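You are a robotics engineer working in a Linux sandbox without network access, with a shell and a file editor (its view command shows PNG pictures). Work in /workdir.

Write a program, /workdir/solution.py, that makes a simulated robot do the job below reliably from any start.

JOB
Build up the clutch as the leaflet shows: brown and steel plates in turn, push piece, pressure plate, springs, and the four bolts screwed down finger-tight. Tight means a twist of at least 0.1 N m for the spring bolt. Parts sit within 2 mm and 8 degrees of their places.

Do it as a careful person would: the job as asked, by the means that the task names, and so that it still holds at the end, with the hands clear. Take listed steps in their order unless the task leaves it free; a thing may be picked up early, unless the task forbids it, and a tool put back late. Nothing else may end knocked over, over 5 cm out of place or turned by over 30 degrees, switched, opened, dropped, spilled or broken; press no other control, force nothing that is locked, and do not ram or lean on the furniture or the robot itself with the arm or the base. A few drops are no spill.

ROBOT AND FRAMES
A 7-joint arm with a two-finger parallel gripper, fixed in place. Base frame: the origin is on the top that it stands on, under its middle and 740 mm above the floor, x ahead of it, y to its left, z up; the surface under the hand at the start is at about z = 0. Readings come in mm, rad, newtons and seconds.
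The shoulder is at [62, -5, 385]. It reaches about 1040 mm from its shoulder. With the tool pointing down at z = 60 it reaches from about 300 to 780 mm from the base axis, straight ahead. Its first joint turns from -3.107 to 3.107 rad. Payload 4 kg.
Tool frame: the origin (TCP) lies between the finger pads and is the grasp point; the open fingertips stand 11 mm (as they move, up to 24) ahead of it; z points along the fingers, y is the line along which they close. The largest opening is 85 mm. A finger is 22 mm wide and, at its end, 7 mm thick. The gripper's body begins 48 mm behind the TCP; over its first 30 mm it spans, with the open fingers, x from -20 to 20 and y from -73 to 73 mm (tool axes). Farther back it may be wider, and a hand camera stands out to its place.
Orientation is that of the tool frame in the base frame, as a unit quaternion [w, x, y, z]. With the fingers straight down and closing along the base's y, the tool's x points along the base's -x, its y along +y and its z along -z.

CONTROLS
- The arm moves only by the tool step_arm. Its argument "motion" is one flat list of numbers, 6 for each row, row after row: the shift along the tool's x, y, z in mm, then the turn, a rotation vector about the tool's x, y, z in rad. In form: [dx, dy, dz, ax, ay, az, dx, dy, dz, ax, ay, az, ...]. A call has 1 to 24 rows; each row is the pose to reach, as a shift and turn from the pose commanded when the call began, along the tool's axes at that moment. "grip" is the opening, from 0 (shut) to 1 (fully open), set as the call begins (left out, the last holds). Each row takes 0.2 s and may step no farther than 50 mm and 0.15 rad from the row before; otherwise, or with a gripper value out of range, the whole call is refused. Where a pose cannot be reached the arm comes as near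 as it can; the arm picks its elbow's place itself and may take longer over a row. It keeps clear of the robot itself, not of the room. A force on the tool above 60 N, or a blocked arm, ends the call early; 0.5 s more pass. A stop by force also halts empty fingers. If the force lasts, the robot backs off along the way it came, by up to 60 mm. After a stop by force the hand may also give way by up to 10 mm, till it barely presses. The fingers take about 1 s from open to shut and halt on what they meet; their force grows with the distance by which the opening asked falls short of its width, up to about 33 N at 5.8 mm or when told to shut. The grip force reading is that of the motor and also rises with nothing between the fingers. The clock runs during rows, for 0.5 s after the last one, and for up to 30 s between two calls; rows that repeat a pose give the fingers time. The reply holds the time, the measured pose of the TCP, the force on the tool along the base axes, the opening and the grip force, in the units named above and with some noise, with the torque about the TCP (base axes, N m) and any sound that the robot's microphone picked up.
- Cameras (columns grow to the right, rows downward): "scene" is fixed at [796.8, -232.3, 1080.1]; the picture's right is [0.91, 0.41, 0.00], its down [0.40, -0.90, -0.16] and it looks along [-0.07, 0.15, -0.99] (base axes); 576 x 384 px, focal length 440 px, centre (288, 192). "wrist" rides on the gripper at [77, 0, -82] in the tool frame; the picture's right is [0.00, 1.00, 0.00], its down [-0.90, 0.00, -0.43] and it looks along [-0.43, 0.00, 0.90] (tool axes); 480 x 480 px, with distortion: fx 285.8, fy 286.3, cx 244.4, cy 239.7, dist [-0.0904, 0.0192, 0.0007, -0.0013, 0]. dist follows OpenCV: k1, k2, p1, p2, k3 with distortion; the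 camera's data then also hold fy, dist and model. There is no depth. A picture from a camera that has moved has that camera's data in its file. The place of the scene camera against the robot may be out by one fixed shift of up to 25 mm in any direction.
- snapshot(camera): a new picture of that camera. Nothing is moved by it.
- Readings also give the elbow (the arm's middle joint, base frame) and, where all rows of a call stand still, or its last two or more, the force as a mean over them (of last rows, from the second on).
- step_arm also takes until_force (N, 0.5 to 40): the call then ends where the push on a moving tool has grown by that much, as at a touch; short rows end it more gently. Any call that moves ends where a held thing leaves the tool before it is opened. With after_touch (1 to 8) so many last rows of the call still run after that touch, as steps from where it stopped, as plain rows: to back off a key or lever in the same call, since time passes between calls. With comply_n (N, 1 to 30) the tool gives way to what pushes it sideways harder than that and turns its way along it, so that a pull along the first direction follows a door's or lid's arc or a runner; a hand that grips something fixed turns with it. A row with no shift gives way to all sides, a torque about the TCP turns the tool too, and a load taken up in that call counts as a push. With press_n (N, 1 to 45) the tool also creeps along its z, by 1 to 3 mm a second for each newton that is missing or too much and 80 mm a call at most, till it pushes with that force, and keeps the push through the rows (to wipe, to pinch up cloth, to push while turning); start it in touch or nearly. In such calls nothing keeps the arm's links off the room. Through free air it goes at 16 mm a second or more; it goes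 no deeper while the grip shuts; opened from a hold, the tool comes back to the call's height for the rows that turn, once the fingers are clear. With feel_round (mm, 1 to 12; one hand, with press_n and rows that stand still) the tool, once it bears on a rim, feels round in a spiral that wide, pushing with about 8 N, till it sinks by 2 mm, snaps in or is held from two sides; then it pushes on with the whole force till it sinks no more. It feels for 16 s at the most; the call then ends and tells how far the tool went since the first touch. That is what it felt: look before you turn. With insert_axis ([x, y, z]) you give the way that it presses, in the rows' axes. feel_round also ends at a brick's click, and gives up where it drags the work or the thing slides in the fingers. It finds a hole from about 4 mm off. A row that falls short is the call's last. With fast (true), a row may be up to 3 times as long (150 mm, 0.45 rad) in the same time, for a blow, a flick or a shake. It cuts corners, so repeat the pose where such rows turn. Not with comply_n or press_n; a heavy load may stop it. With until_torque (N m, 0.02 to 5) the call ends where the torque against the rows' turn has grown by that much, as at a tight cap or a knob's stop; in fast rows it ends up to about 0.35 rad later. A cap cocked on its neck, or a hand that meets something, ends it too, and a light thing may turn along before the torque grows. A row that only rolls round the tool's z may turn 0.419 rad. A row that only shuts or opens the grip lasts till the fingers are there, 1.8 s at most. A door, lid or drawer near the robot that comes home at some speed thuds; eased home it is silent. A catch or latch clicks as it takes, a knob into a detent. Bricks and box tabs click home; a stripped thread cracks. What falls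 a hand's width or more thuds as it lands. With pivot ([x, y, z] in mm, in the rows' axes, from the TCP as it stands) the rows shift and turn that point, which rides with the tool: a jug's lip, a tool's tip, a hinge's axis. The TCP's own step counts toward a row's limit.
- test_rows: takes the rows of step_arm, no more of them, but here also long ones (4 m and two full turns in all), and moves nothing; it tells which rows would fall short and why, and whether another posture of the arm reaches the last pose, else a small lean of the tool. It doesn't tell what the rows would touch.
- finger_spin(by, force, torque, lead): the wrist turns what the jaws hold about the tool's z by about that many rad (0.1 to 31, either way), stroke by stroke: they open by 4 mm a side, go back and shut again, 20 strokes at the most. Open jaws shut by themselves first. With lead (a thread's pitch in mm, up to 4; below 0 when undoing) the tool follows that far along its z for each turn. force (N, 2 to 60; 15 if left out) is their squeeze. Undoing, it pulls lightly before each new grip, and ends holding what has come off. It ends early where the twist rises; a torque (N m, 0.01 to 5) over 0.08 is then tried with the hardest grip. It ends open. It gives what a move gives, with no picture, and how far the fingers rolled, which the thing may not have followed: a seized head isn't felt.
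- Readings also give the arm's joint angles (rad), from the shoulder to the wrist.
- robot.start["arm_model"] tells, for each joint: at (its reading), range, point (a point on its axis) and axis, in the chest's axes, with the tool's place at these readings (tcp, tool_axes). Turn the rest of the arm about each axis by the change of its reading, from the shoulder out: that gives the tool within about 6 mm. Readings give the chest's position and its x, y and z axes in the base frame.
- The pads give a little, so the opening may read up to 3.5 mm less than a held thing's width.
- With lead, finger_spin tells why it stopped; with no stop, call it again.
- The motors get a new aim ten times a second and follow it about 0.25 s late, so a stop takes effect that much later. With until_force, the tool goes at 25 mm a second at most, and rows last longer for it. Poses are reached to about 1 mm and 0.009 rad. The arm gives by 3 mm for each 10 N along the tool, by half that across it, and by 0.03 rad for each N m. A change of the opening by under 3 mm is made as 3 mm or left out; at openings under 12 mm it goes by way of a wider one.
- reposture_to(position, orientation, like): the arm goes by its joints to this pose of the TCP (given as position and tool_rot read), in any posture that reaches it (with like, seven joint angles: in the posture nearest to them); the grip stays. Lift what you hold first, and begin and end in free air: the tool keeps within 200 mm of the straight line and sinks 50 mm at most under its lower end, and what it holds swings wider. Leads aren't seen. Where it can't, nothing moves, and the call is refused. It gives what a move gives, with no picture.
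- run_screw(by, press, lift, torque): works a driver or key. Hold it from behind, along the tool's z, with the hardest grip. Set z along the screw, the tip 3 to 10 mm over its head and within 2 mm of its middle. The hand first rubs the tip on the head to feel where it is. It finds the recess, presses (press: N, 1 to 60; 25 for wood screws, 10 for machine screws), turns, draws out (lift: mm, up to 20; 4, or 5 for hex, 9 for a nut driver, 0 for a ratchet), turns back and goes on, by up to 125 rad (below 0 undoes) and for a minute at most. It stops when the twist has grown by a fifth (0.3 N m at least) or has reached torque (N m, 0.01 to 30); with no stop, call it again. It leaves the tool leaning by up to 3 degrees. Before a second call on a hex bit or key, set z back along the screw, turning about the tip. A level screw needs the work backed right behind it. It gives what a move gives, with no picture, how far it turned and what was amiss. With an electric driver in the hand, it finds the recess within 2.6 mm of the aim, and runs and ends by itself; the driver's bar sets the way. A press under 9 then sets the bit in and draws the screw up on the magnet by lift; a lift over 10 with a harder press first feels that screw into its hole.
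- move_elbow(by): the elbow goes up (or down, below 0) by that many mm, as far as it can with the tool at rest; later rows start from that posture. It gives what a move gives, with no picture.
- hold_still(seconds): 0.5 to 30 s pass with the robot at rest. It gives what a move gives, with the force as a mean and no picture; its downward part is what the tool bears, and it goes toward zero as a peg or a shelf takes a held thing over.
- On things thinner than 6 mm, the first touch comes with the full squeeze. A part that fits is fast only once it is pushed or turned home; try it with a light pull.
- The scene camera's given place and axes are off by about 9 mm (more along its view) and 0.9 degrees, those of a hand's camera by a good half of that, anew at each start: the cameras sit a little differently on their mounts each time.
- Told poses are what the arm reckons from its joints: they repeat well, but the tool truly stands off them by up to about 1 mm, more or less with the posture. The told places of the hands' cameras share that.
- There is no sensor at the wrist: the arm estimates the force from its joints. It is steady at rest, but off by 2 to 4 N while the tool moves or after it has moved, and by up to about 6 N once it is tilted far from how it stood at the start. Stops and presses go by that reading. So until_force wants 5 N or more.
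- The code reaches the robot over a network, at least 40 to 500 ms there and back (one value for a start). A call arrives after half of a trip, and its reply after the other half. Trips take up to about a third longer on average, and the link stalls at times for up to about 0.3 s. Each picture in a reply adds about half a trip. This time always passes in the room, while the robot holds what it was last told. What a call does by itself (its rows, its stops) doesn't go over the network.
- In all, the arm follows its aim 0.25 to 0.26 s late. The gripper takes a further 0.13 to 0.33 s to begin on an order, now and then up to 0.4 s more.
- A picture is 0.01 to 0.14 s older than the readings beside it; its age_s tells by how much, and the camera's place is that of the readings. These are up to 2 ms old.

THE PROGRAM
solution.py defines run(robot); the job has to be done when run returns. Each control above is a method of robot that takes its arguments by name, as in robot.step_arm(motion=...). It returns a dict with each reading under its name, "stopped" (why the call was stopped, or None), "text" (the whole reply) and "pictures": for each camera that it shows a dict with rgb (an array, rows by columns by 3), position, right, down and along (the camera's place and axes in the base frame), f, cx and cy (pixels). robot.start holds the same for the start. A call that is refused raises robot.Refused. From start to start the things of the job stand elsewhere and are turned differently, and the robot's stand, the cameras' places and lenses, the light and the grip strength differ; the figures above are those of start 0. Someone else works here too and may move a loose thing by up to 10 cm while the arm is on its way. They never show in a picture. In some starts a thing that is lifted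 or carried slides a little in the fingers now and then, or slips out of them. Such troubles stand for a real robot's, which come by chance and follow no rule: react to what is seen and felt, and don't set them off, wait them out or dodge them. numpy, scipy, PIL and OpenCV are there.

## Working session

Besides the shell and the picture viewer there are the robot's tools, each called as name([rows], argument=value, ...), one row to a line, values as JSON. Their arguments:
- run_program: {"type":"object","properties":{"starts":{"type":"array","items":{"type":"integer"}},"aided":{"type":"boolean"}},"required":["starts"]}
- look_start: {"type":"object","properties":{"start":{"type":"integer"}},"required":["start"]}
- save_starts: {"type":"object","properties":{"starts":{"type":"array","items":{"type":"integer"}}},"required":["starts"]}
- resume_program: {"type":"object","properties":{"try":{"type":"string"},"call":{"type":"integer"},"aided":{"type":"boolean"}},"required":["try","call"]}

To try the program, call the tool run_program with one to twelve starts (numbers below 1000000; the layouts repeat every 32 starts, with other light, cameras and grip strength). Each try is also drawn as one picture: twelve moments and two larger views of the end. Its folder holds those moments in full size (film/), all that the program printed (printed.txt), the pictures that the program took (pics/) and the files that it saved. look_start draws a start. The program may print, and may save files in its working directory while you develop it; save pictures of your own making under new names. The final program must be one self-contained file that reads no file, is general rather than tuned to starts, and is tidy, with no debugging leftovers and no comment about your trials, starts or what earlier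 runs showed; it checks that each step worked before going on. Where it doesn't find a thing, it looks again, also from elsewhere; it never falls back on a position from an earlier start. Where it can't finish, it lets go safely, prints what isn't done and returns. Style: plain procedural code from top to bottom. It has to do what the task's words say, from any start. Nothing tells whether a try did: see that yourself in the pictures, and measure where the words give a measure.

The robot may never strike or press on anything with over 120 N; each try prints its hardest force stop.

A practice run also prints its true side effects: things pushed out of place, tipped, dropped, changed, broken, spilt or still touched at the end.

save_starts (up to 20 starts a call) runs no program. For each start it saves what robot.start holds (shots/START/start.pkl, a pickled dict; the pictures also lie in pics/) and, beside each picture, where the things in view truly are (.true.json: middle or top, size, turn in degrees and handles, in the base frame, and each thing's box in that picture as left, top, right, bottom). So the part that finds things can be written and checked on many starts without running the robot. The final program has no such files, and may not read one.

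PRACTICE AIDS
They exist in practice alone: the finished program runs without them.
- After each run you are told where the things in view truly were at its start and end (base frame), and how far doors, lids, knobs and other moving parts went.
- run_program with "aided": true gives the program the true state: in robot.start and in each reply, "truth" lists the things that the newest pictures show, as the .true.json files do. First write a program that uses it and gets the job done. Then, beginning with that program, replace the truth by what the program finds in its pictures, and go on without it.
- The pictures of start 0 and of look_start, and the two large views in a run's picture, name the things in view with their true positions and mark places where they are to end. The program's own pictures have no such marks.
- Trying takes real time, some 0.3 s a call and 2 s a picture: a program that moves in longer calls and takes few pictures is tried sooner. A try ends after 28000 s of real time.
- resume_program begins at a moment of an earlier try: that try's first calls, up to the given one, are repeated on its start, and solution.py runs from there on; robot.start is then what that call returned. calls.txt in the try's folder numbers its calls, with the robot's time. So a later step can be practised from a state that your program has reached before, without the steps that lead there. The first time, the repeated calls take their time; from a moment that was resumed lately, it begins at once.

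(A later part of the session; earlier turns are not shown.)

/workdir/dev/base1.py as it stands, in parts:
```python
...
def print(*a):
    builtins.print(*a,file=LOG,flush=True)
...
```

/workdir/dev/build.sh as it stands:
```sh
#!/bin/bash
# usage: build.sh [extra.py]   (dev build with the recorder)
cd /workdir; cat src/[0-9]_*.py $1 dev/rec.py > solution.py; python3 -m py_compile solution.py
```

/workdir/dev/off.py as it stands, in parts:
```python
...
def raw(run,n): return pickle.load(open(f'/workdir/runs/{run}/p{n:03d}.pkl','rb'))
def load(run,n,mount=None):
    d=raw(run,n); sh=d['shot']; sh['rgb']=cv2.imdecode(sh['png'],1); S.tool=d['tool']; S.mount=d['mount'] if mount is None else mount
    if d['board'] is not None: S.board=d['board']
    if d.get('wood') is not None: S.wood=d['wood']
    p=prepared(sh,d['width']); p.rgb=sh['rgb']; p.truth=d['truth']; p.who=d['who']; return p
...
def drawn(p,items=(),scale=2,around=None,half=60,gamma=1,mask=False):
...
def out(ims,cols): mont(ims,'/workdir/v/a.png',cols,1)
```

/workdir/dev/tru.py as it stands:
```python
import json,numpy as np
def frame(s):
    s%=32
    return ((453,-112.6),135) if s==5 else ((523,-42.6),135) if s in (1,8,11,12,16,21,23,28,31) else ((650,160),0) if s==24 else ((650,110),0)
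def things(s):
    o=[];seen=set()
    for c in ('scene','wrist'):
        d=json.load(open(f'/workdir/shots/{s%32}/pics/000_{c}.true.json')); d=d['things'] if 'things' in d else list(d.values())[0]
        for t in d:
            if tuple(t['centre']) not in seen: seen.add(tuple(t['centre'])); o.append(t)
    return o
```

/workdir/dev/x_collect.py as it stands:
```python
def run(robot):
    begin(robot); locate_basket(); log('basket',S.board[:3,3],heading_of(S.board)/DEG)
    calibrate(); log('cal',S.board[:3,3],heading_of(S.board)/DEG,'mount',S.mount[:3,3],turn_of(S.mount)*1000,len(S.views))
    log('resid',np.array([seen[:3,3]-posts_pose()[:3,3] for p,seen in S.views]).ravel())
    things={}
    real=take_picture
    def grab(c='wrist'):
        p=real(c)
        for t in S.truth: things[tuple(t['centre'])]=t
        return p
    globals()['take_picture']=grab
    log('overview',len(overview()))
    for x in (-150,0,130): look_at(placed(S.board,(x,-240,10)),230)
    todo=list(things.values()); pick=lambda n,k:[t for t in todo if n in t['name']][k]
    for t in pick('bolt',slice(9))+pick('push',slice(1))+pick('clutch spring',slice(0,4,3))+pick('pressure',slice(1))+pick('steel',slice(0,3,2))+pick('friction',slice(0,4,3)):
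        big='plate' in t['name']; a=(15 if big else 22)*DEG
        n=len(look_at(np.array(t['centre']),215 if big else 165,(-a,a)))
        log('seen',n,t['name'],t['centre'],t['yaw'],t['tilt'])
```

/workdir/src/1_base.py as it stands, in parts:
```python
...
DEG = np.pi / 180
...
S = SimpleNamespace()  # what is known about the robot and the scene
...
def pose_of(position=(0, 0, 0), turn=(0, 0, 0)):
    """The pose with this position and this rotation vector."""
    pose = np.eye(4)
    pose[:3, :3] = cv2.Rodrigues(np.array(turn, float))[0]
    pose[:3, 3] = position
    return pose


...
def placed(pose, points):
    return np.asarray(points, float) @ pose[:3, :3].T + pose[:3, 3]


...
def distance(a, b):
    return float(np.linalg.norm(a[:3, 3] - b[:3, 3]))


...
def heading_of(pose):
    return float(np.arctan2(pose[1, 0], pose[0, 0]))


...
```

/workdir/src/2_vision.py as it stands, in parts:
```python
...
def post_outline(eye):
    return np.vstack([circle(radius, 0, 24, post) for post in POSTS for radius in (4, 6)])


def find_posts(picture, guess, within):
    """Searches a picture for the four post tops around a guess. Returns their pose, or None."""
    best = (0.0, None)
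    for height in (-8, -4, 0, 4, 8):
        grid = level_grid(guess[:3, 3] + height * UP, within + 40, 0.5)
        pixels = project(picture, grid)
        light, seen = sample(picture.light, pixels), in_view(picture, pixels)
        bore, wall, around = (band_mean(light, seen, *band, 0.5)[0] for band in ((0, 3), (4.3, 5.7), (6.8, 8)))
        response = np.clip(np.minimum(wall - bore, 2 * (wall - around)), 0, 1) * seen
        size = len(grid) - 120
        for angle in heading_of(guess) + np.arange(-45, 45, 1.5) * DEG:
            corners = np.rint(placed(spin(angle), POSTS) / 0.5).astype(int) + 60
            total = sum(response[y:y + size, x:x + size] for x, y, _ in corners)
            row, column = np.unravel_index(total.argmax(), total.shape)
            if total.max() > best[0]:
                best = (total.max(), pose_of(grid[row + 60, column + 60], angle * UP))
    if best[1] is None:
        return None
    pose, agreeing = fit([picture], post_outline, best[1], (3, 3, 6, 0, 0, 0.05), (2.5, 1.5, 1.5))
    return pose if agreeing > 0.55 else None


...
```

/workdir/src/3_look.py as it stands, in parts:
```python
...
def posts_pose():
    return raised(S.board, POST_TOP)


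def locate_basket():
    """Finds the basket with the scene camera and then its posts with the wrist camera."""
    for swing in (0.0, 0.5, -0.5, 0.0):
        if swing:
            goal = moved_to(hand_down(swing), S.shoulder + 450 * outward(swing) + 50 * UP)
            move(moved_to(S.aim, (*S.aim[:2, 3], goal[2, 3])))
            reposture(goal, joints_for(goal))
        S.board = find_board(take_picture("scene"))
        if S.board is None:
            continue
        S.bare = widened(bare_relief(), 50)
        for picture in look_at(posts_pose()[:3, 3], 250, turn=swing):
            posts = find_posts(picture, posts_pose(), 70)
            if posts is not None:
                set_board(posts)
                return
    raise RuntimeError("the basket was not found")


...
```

```bash
cd /workdir; cat runs/014_start5/log.txt; cat runs/014_start2/log.txt; cat runs/014_start16/log.txt; cat runs/014_start5/rec.txt | cut -c1-200; cat dev/mont.py; cat dev/exp_rings.py dev/exp_bolts.py
```

```text
[16 32s p8] Traceback (most recent call last):
  File "solution.py", line 776, in run
    try: _run(_Rec(robot))
         ~~~~^^^^^^^^^^^^^
  File "solution.py", line 724, in run
    begin(robot); locate_basket(); log('basket',S.board[:3,3],heading_of(S.board)/DEG)
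                  ~~~~~~~~~~~~~^^
  File "solution.py", line 668, in locate_basket
    raise RuntimeError("the basket was not found")
RuntimeError: the basket was not found

[16 32s p8] cpu 3
[3 8s p2] basket [648.08 109.07   2.28] -0.029100424119197398
[28 61s p11] cal [649.15 109.53  -0.06] 0.04373666140480914 mount [ 0.41 -1.5   1.9 ] [ 2.86 -2.26 -0.4 ] 9
[28 61s p11] resid [-0.29 -0.03 -0.28  0.02  0.65  0.15 -0.08 -0.2   0.52 -0.2   0.21  0.2   0.21  0.16  1.34  0.03 -0.21  0.87 -0.06 -0.18 -0.08  0.07  0.03  0.38  0.2  -0.02  0.88]
[48 84s p21] overview 10
[58 97s p26] seen 2 spring bolt [579.0, -147.0, 11.0] 173.0 115
[62 102s p28] seen 2 spring bolt [764.0, -137.0, 11.0] 161.0 115
[66 106s p30] seen 2 spring bolt [629.0, -94.0, 27.0] 3.0 0
[70 109s p32] seen 2 brass push piece [577.0, -2.0, 30.0] -175.0 0
[74 112s p34] seen 2 clutch spring [585.0, -58.0, 25.0] 135.0 0
[78 116s p36] seen 2 clutch spring [721.0, -64.0, 25.0] 63.0 0
[82 120s p38] seen 2 pressure plate [830.0, 118.0, 34.0] 0.0 0
[86 124s p40] seen 2 steel clutch plate [830.0, -38.0, 23.0] 7.0 0
[90 129s p42] seen 2 steel clutch plate [980.0, 118.0, 23.0] 35.0 0
[95 137s p44] seen 2 friction plate [470.0, -38.0, 24.0] 0.0 0
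[99 141s p46] seen 2 friction plate [320.0, 118.0, 24.0] 42.0 0
[99 141s p46] cpu 5
[3 9s p2] basket [521.92 -37.52   7.62] 135.73439198053686
[28 63s p11] cal [523.06 -41.94  -0.26] 135.0035917980507 mount [ 2.62 -4.74  8.92] [1.63 6.94 1.27] 9
[28 63s p11] resid [-0.58 -0.1   0.66  0.32  0.25  1.27  0.21  0.09  2.59 -0.04  0.43  2.17 -0.03 -0.25  2.1   0.15 -0.69  1.23 -0.38 -0.29  0.25  0.02  0.3   2.7  -0.07 -0.3   1.77]
[46 85s p20] overview 9
[56 96s p25] seen 2 spring bolt [760.0, 14.0, 25.0] -138.0 180
[60 100s p27] seen 2 spring bolt [593.0, 235.0, 13.0] 8.0 0
[64 104s p29] seen 2 spring bolt [672.0, 161.0, 13.0] -68.0 0
[69 108s p31] seen 2 brass push piece [637.0, -13.0, 30.0] 113.0 0
[74 113s p33] seen 2 clutch spring [684.0, 12.0, 25.0] 135.0 0
[78 117s p35] seen 2 clutch spring [538.0, 87.0, 25.0] 72.0 0
[83 123s p37] seen 2 pressure plate [390.0, 79.0, 34.0] 135.0 0
[87 127s p39] seen 2 steel clutch plate [501.0, 190.0, 23.0] 142.0 0
[91 130s p41] seen 2 steel clutch plate [284.0, 185.0, 23.0] 170.0 0
[95 136s p43] seen 2 friction plate [755.0, -65.0, 24.0] 135.0 0
[99 141s p45] seen 2 friction plate [751.0, -281.0, 24.0] 177.0 0
[99 141s p45] cpu 5
1 pic 0 take_picture<locate_basket
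2 8.9 reposture_to reposture<travel<look_at<locate_basket {} [ 452.9 -111.4  261. ] w 85.1 F [2.4, 0.8, 0.3] q [-0.26  0.41  0.03  1.85 -0.01  0.88  0.01] []
3 pic 1 take_picture<look_at<locate_basket
4 11.7 step_arm move<locate_basket {} [ 452.1 -110.2  434.9] w 85.1 F [1.0, 0.4, -0.1] q [-0.25  0.23  0.04  1.5  -0.01  1.41  0.01] []
5 14.6 reposture_to reposture<locate_basket {} [455.  215.9 434.9] w 85.1 F [1.7, -0.8, 0.7] q [ 0.49  0.34 -0.02  1.36  0.01  1.45 -0.01] []
6 pic 2 take_picture<locate_basket
7 18.7 reposture_to reposture<travel<look_at<locate_basket {} [ 452.  -128.3  260.8] w 85.1 F [1.3, 0.3, 0.3] q [-0.31  0.41  0.02  1.85 -0.02  0.88  0.58] []
8 pic 3 take_picture<look_at<locate_basket
9 21.6 step_arm move<locate_basket {} [ 452.1 -128.2  435. ] w 85.1 F [1.7, 0.2, -0.7] q [-0.3   0.24  0.03  1.49 -0.01  1.41  0.58] []
10 24.3 reposture_to reposture<locate_basket {} [ 455.  -215.4  434.3] w 85.1 F [2.0, 0.8, 0.3] q [-0.5   0.34  0.01  1.36 -0.    1.45  0.01] []
11 pic 4 take_picture<locate_basket
12 27.9 reposture_to reposture<travel<look_at<locate_basket {} [461.7 -95.6 260.7] w 85.1 F [1.7, -0.5, 1.9] q [-0.22  0.42  0.02  1.84 -0.01  0.89 -0.55] []
13 pic 5 take_picture<look_at<locate_basket
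14 pic 6 take_picture<locate_basket
15 32.5 reposture_to reposture<travel<look_at<locate_basket {} [ 452.5 -110.6  261.4] w 85.1 F [1.2, 0.0, 0.4] q [-0.29  0.41 -0.01  1.86  0.01  0.88  0.  ] []
16 pic 7 take_picture<look_at<locate_basket
import sys
from PIL import Image
def mont(files,out,cols=2,scale=1.8,crop=None):
    ims=[Image.open(f).convert('RGB') if isinstance(f,str) else Image.fromarray(f) for f in files]
    if crop: ims=[i.crop(crop) for i in ims]
    ims=[i.resize((int(i.width*scale),int(i.height*scale)),Image.BICUBIC) for i in ims]
    w=max(i.width for i in ims);h=max(i.height for i in ims)
    W=Image.new('RGB',(w*cols,h*((len(ims)+cols-1)//cols)))
    for k,i in enumerate(ims): W.paste(i,((k%cols)*w,(k//cols)*h))
    W.save(out)
if __name__=='__main__':
    mont(sys.argv[4:],sys.argv[1],int(sys.argv[2]),float(sys.argv[3]))
exec(open('/workdir/dev/base2.py').read())
B=np.array([650,110,0.]); D=np.radians
def overview():
    p,R=camto(B+[0,0,60],170,np.pi,-0.2); move(S['cp']+[0,0,50]); go(p+[0,0,30],R); snap(tag='top')
def inb():
    r=snap('wrist'); print(N[0]-1,[(t['name'][:2],[int(x) for x in t['centre']],int(t['yaw']),t['tilt']) for t in r['truth'] if abs(t['centre'][0]-650)<30 and abs(t['centre'][1]-110)<30])
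def ring(C,ang,kind,w,rm,flip,tilt,tgt,depth):
    C=np.array(C,float); ang=D(ang); tgt=D(tgt); top=25 if kind=='friction' else 24
    R=down(ang+flip*np.pi/2,-D(tilt))
    low=tip(w)*np.cos(D(tilt))+11*np.sin(D(tilt))
    t=D(max(tilt,.01)); d=depth+1; mid=.5*(-d*np.tan(t)+min(d/np.tan(t),22/np.cos(t)-d*np.tan(t)))
    corner=R@[-11,0,tip(w)]+mid*down(ang+flip*np.pi/2)[:,0]
    g=C+rm*U(ang)-corner*[1,1,0]+[0,0,22-depth+low]
    print('== ring',C,kind,'tilt',tilt,'depth',depth,'R z',R[:,2])
    go(g+[0,0,110],R); move(g+[0,0,14],R,grip=(w+7)/85); downto(g[2],9,4)
    show('grip',grip(0,2)); move(g+[0,0,125],step=25)
    Q=Rz(tgt-ang); g2=B+Q@(g-C); g2[2]=72.7+low
    move(g2+[0,0,45],Q@R,step=30)
    move(g2+[0,0,8],Q@R,step=15); downto(g2[2],6,2); tr(B+[0,0,80],kind)
    grip(w+5,3); move(S['cp']+[0,0,50],step=20); inb()
def run(robot):
    setup(robot); note(robot.start)
    go([560,0,250],down(np.pi))
    ring([470,-38,0],90,'friction',21,51,1,0,90,5)
    ring([830,-38,0],97,'steel',17,45,1,20,90,8)
    ring([470,118,0],73,'friction',21,51,1,0,90,5)
    ring([980,-38,0],81,'steel',17,45,1,42,90,8)
    ring([320,-38,0],104,'friction',21,51,1,0,90,5)
    ring([980,118,0],-85,'steel',17,45,-1,42,-90,8)
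    ring([320,118,0],87,'friction',21,51,1,0,90,5)
    overview()
    print('== push')
    R=down(np.pi); g=np.array([650,0,40+24.4])
    go(g+[0,0,60],R); move(g+[0,0,12],grip=20/85); snap(tag='hover'); downto(g[2],9,4); show('grip',grip(0,2))
    move(g+[0,0,110],step=25); tr(g,'push'); g2=B+[0,0,g[2]+51]
    move(g2+[0,0,50]); tr(g2,'push'); move(g2+[0,0,20]); tr(g2,'push'); show('down',downto(g2[2]-3,6,2)); tr(g2,'push')
    grip(16,3); move(S['cp']+[0,0,50],step=20); inb()
    overview()
    print('== pressure')
    R=down(np.pi,-D(18)); g=np.array([830,118,40.])-R@[0,0,20]; G=g-[830,118,0]
    go(g+[0,0,60],R); move(g+[0,0,14],grip=34/85); snap(tag='hover'); downto(g[2],9,4); show('grip',grip(0,2))
    move(g+[0,0,110],step=25); tr(g,'pressure'); g2=B+G+[0,0,62]
    move(g2+[0,0,40]); tr(g2,'pressure'); move(g2+[0,0,18]); tr(g2,'pressure'); show('down',downto(g2[2],6,2)); tr(g2,'pressure')
    grip(30,3); move(S['cp']+[0,0,50],step=20); inb()
    overview()
exec(open('/workdir/dev/base2.py').read())
B=np.array([650,110,0.]); D=np.radians
def overview():
    p,R=camto(B+[0,0,60],170,np.pi,-0.2); move(S['cp']+[0,0,50]); go(p+[0,0,30],R); snap(tag='top')
def inb(name):
    r=snap('wrist'); print(N[0]-1,[(t['name'][:8],t['centre'],int(t['yaw']),t['tilt']) for t in r['truth'] if abs(t['centre'][0]-650)<40 and abs(t['centre'][1]-110)<40 and name in t['name']])
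def spring(C,a,yaw):
    print('== spring',C); C=np.array(C,float)
    R=down(np.pi); g=C+[0,0,37-10+24]
    go(g+[0,0,90],R); move(g+[0,0,16],grip=30/85); downto(g[2],9,4); show('grip',grip(0,2))
    move(g+[0,0,120],step=25); R=down(D(yaw)); g2=B+25.46*U(D(a))+[0,0,g[2]-12+72]
    move(g2+[0,0,36],R); tr(g2,'clutch spring'); show('down',downto(g2[2]-6,6,2)); tr(g2,'clutch spring')
    grip(25,3); move(S['cp']+[0,0,50],step=20); inb('clutch spring')
def bolt(C,a,yaw):
    print('== bolt',C); C=np.array(C,float)
    R=down(D(yaw)); g=C+[0,0,-7.5+24.4]
    go(g+[0,0,90],R); move(g+[0,0,16],grip=22/85); snap(tag='hover'); downto(g[2],9,4); show('grip',grip(0,2))
    move(g+[0,0,130],step=25); R=down(np.pi); g2=B+25.46*U(D(a))+[0,0,97+25-7.5+24.4]
    move(g2+[0,0,10],R); tr(g2,'bolt'); show('down',downto(g2[2]-20,6,1.5)); tr(g2,'bolt')
    for i in range(3):
        r=S['robot'].finger_spin(by=25,force=20,torque=.12,lead=1.0); note(r); print(r['text'].split('\n')[0][:400]); show('spin',r); tr(g2,'bolt')
        if r['stopped']: break
    move(S['cp']+[0,0,50],step=20); inb('bolt')
def run(robot):
    setup(robot); note(robot.start if 'position' in robot.start else robot.hold_still(seconds=.5))
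    spring([575,-42,0],45,225)
    spring([625,-42,0],135,135)
    spring([675,-42,0],225,225)
    spring([725,-42,0],315,135)
    overview()
    bolt([670,-95,39],45,180)
    bolt([696,-138,25],135,181)
    overview()
```

```bash
cd /workdir; cat > /tmp/t.py <<'E'
exec(open('/workdir/dev/off.py').read())
_fit=fit
def fit(*a,**k):
    r=_fit(*a,**k); print('  in',a[2][:3,3],heading_of(a[2])/DEG,'out',r[0][:3,3],heading_of(r[0])/DEG,r[1]); global last; last=r[0]; return r
ims=[]
for n in (1,3,5,7):
    p=load('014_start5',n); print(n,S.board[:3,3],heading_of(S.board)/DEG)
    r=find_posts(p,posts_pose(),70)
    ims.append(drawn(p,[(placed(last,post_outline(0)[:,:3]),(255,0,0))],5,last[:3,3],50))
out(ims,2)
E
python3 /tmp/t.py
```

```text
1 [ 485. -120.    0.] 135.85676274793508
  in [ 450.5 -110.5   89. ] 134.35676274793508 out [ 450.09 -110.35   87.93] 133.26630720646378 0.4583333333333333
3 [ 485. -120.    0.] 135.85676274793508
  in [ 449.  -111.5   89. ] 135.85676274793508 out [ 448.52 -111.52   88.31] 136.72999982788895 0.5260416666666666
5 [ 485. -120.    0.] 135.85676274793508
  in [ 452. -110.   89.] 135.85676274793508 out [ 451.58 -109.65   86.82] 136.85923204685508 0.4947916666666667
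7 [ 485. -120.    0.] 135.85676274793508
  in [ 450.5 -110.5   89. ] 135.85676274793508 out [ 449.88 -110.28   87.49] 136.82359007051838 0.5208333333333334
```

View /workdir/v/a.png

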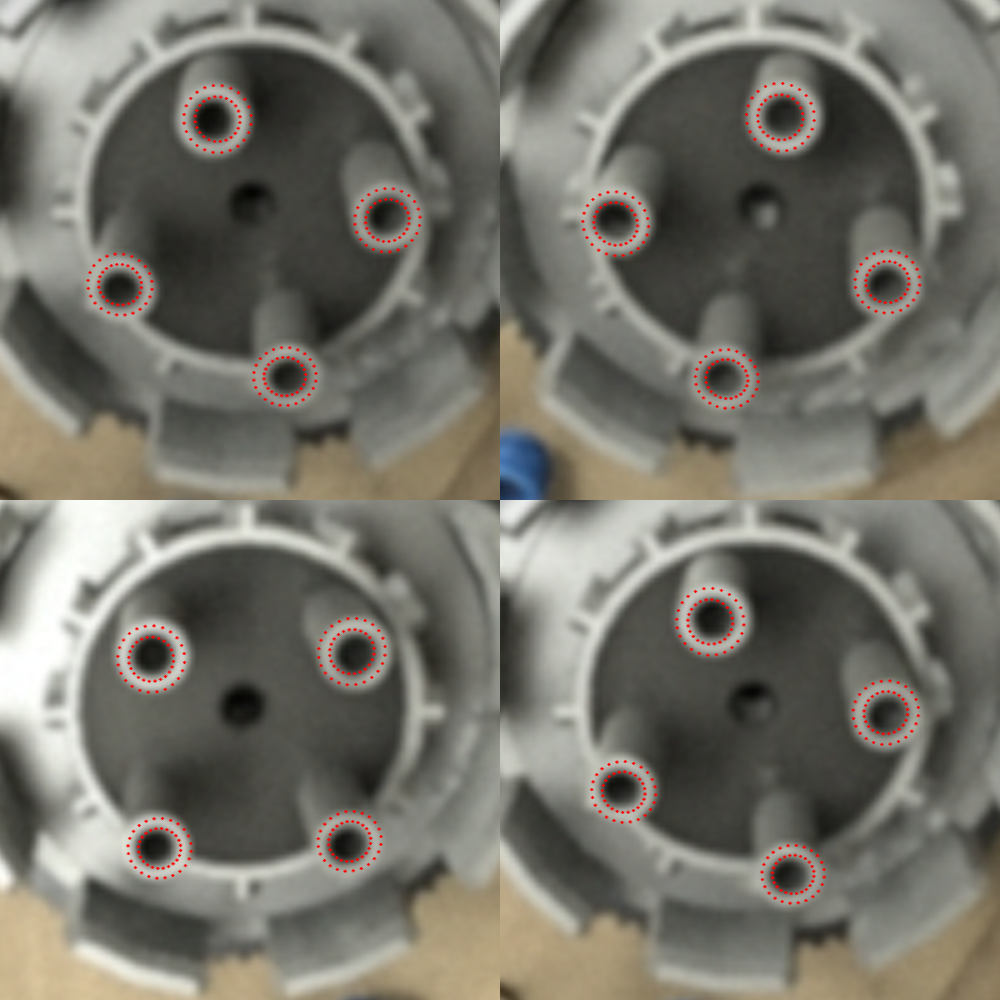

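```bash
cd /workdir; cat > /tmp/t.py <<'E'
exec(open('/workdir/dev/off.py').read())
_fit=fit
def fit(*a,**k):
    r=_fit(*a,**k); global last; last=r; return r
for run in ('014_start2','014_start16'):
    o=[]
    for n in range(1,11):
        p=load(run,n); find_posts(p,posts_pose(),70 if n==1 else 16); o.append(last[1])
    print('true',np.array(o))
    o=[]
    for n in range(11,46,2):
        p=load(run,n); a=p.pose[:3,2]; g=p.pose[:3,3]+a*(97-p.pose[2,3])/a[2]
        find_posts(p,pose_of(g),70); 
        if distance(last[0],posts_pose())>15: o.append(last[1])
    print('false',np.array(o))
    # residuals after final calibration
    M=raw(run,12)['mount']; S.board=raw(run,12)['board']; P=posts_pose()
    for n in range(2,11):
        p=load(run,n,M); r=_fit([p],post_outline,P,(2,2,0,0,0,.03),(3,1.5,1.5)); r2=_fit([p],post_outline,P,(2,2,3,0,0,.03),(3,1.5,1.5)); print(n,r[0][:3,3]-P[:3,3],r2[0][:3,3]-P[:3,3],round(r[1],2))
E
python3 /tmp/t.py
```

```text
true [0.88 0.78 0.9  0.94 0.91 0.95 0.93 0.81 0.84 0.94]
false [0.26 0.22 0.21 0.19 0.36 0.26 0.28 0.17 0.21 0.2  0.23 0.2  0.29 0.4  0.33 0.33 0.21 0.19]
2 [-0.06  0.12  0.  ] [-0.23  0.03 -0.81] 0.71
3 [-0.    0.48  0.  ] [ 0.02  0.54 -0.24] 0.9
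4 [-0.11 -0.23  0.  ] [-0.1  -0.21 -0.05] 0.94
5 [-0.03  0.03  0.  ] [-0.18  0.18 -0.35] 0.93
6 [ 0.06 -0.11  0.  ] [0.25 0.18 0.82] 0.94
7 [ 0.12 -0.26  0.  ] [ 0.01 -0.15  0.39] 0.93
8 [-0.24  0.01  0.  ] [-0.15 -0.12 -0.48] 0.78
9 [ 0.08 -0.03  0.  ] [ 0.07  0.01 -0.09] 0.85
10 [ 0.23 -0.1   0.  ] [0.21 0.02 0.31] 0.94
true [0.7  0.67 0.71 0.92 0.92 0.9  0.77 0.59 0.9  0.96]Traceback (most recent call last):
  File "/tmp/t.py", line 12, in <module>
    p=load(run,n); a=p.pose[:3,2]; g=p.pose[:3,3]+a*(97-p.pose[2,3])/a[2]
  File "<string>", line 9, in load
  File "<string>", line 7, in raw
FileNotFoundError: [Errno 2] No such file or directory: '/workdir/runs/014_start16/p045.pkl'
```

```bash
cd /workdir; sed -i 's/return pose if agreeing > 0.55 else None/return pose if agreeing > 0.42 else None/' src/2_vision.py; sed -i 's/look_at(posts_pose()\[:3, 3\], 250, turn=swing)/look_at(posts_pose()[:3, 3], 205, turn=swing)/' src/3_look.py; dev/build.sh dev/x_collect.py; cat > /tmp/t.py <<'E'
exec(open('/workdir/dev/off.py').read())
out([drawn(load('014_start2',n),scale=1) for n in range(11,23)],4)
E
python3 /tmp/t.py
```

```text
(no output)
```

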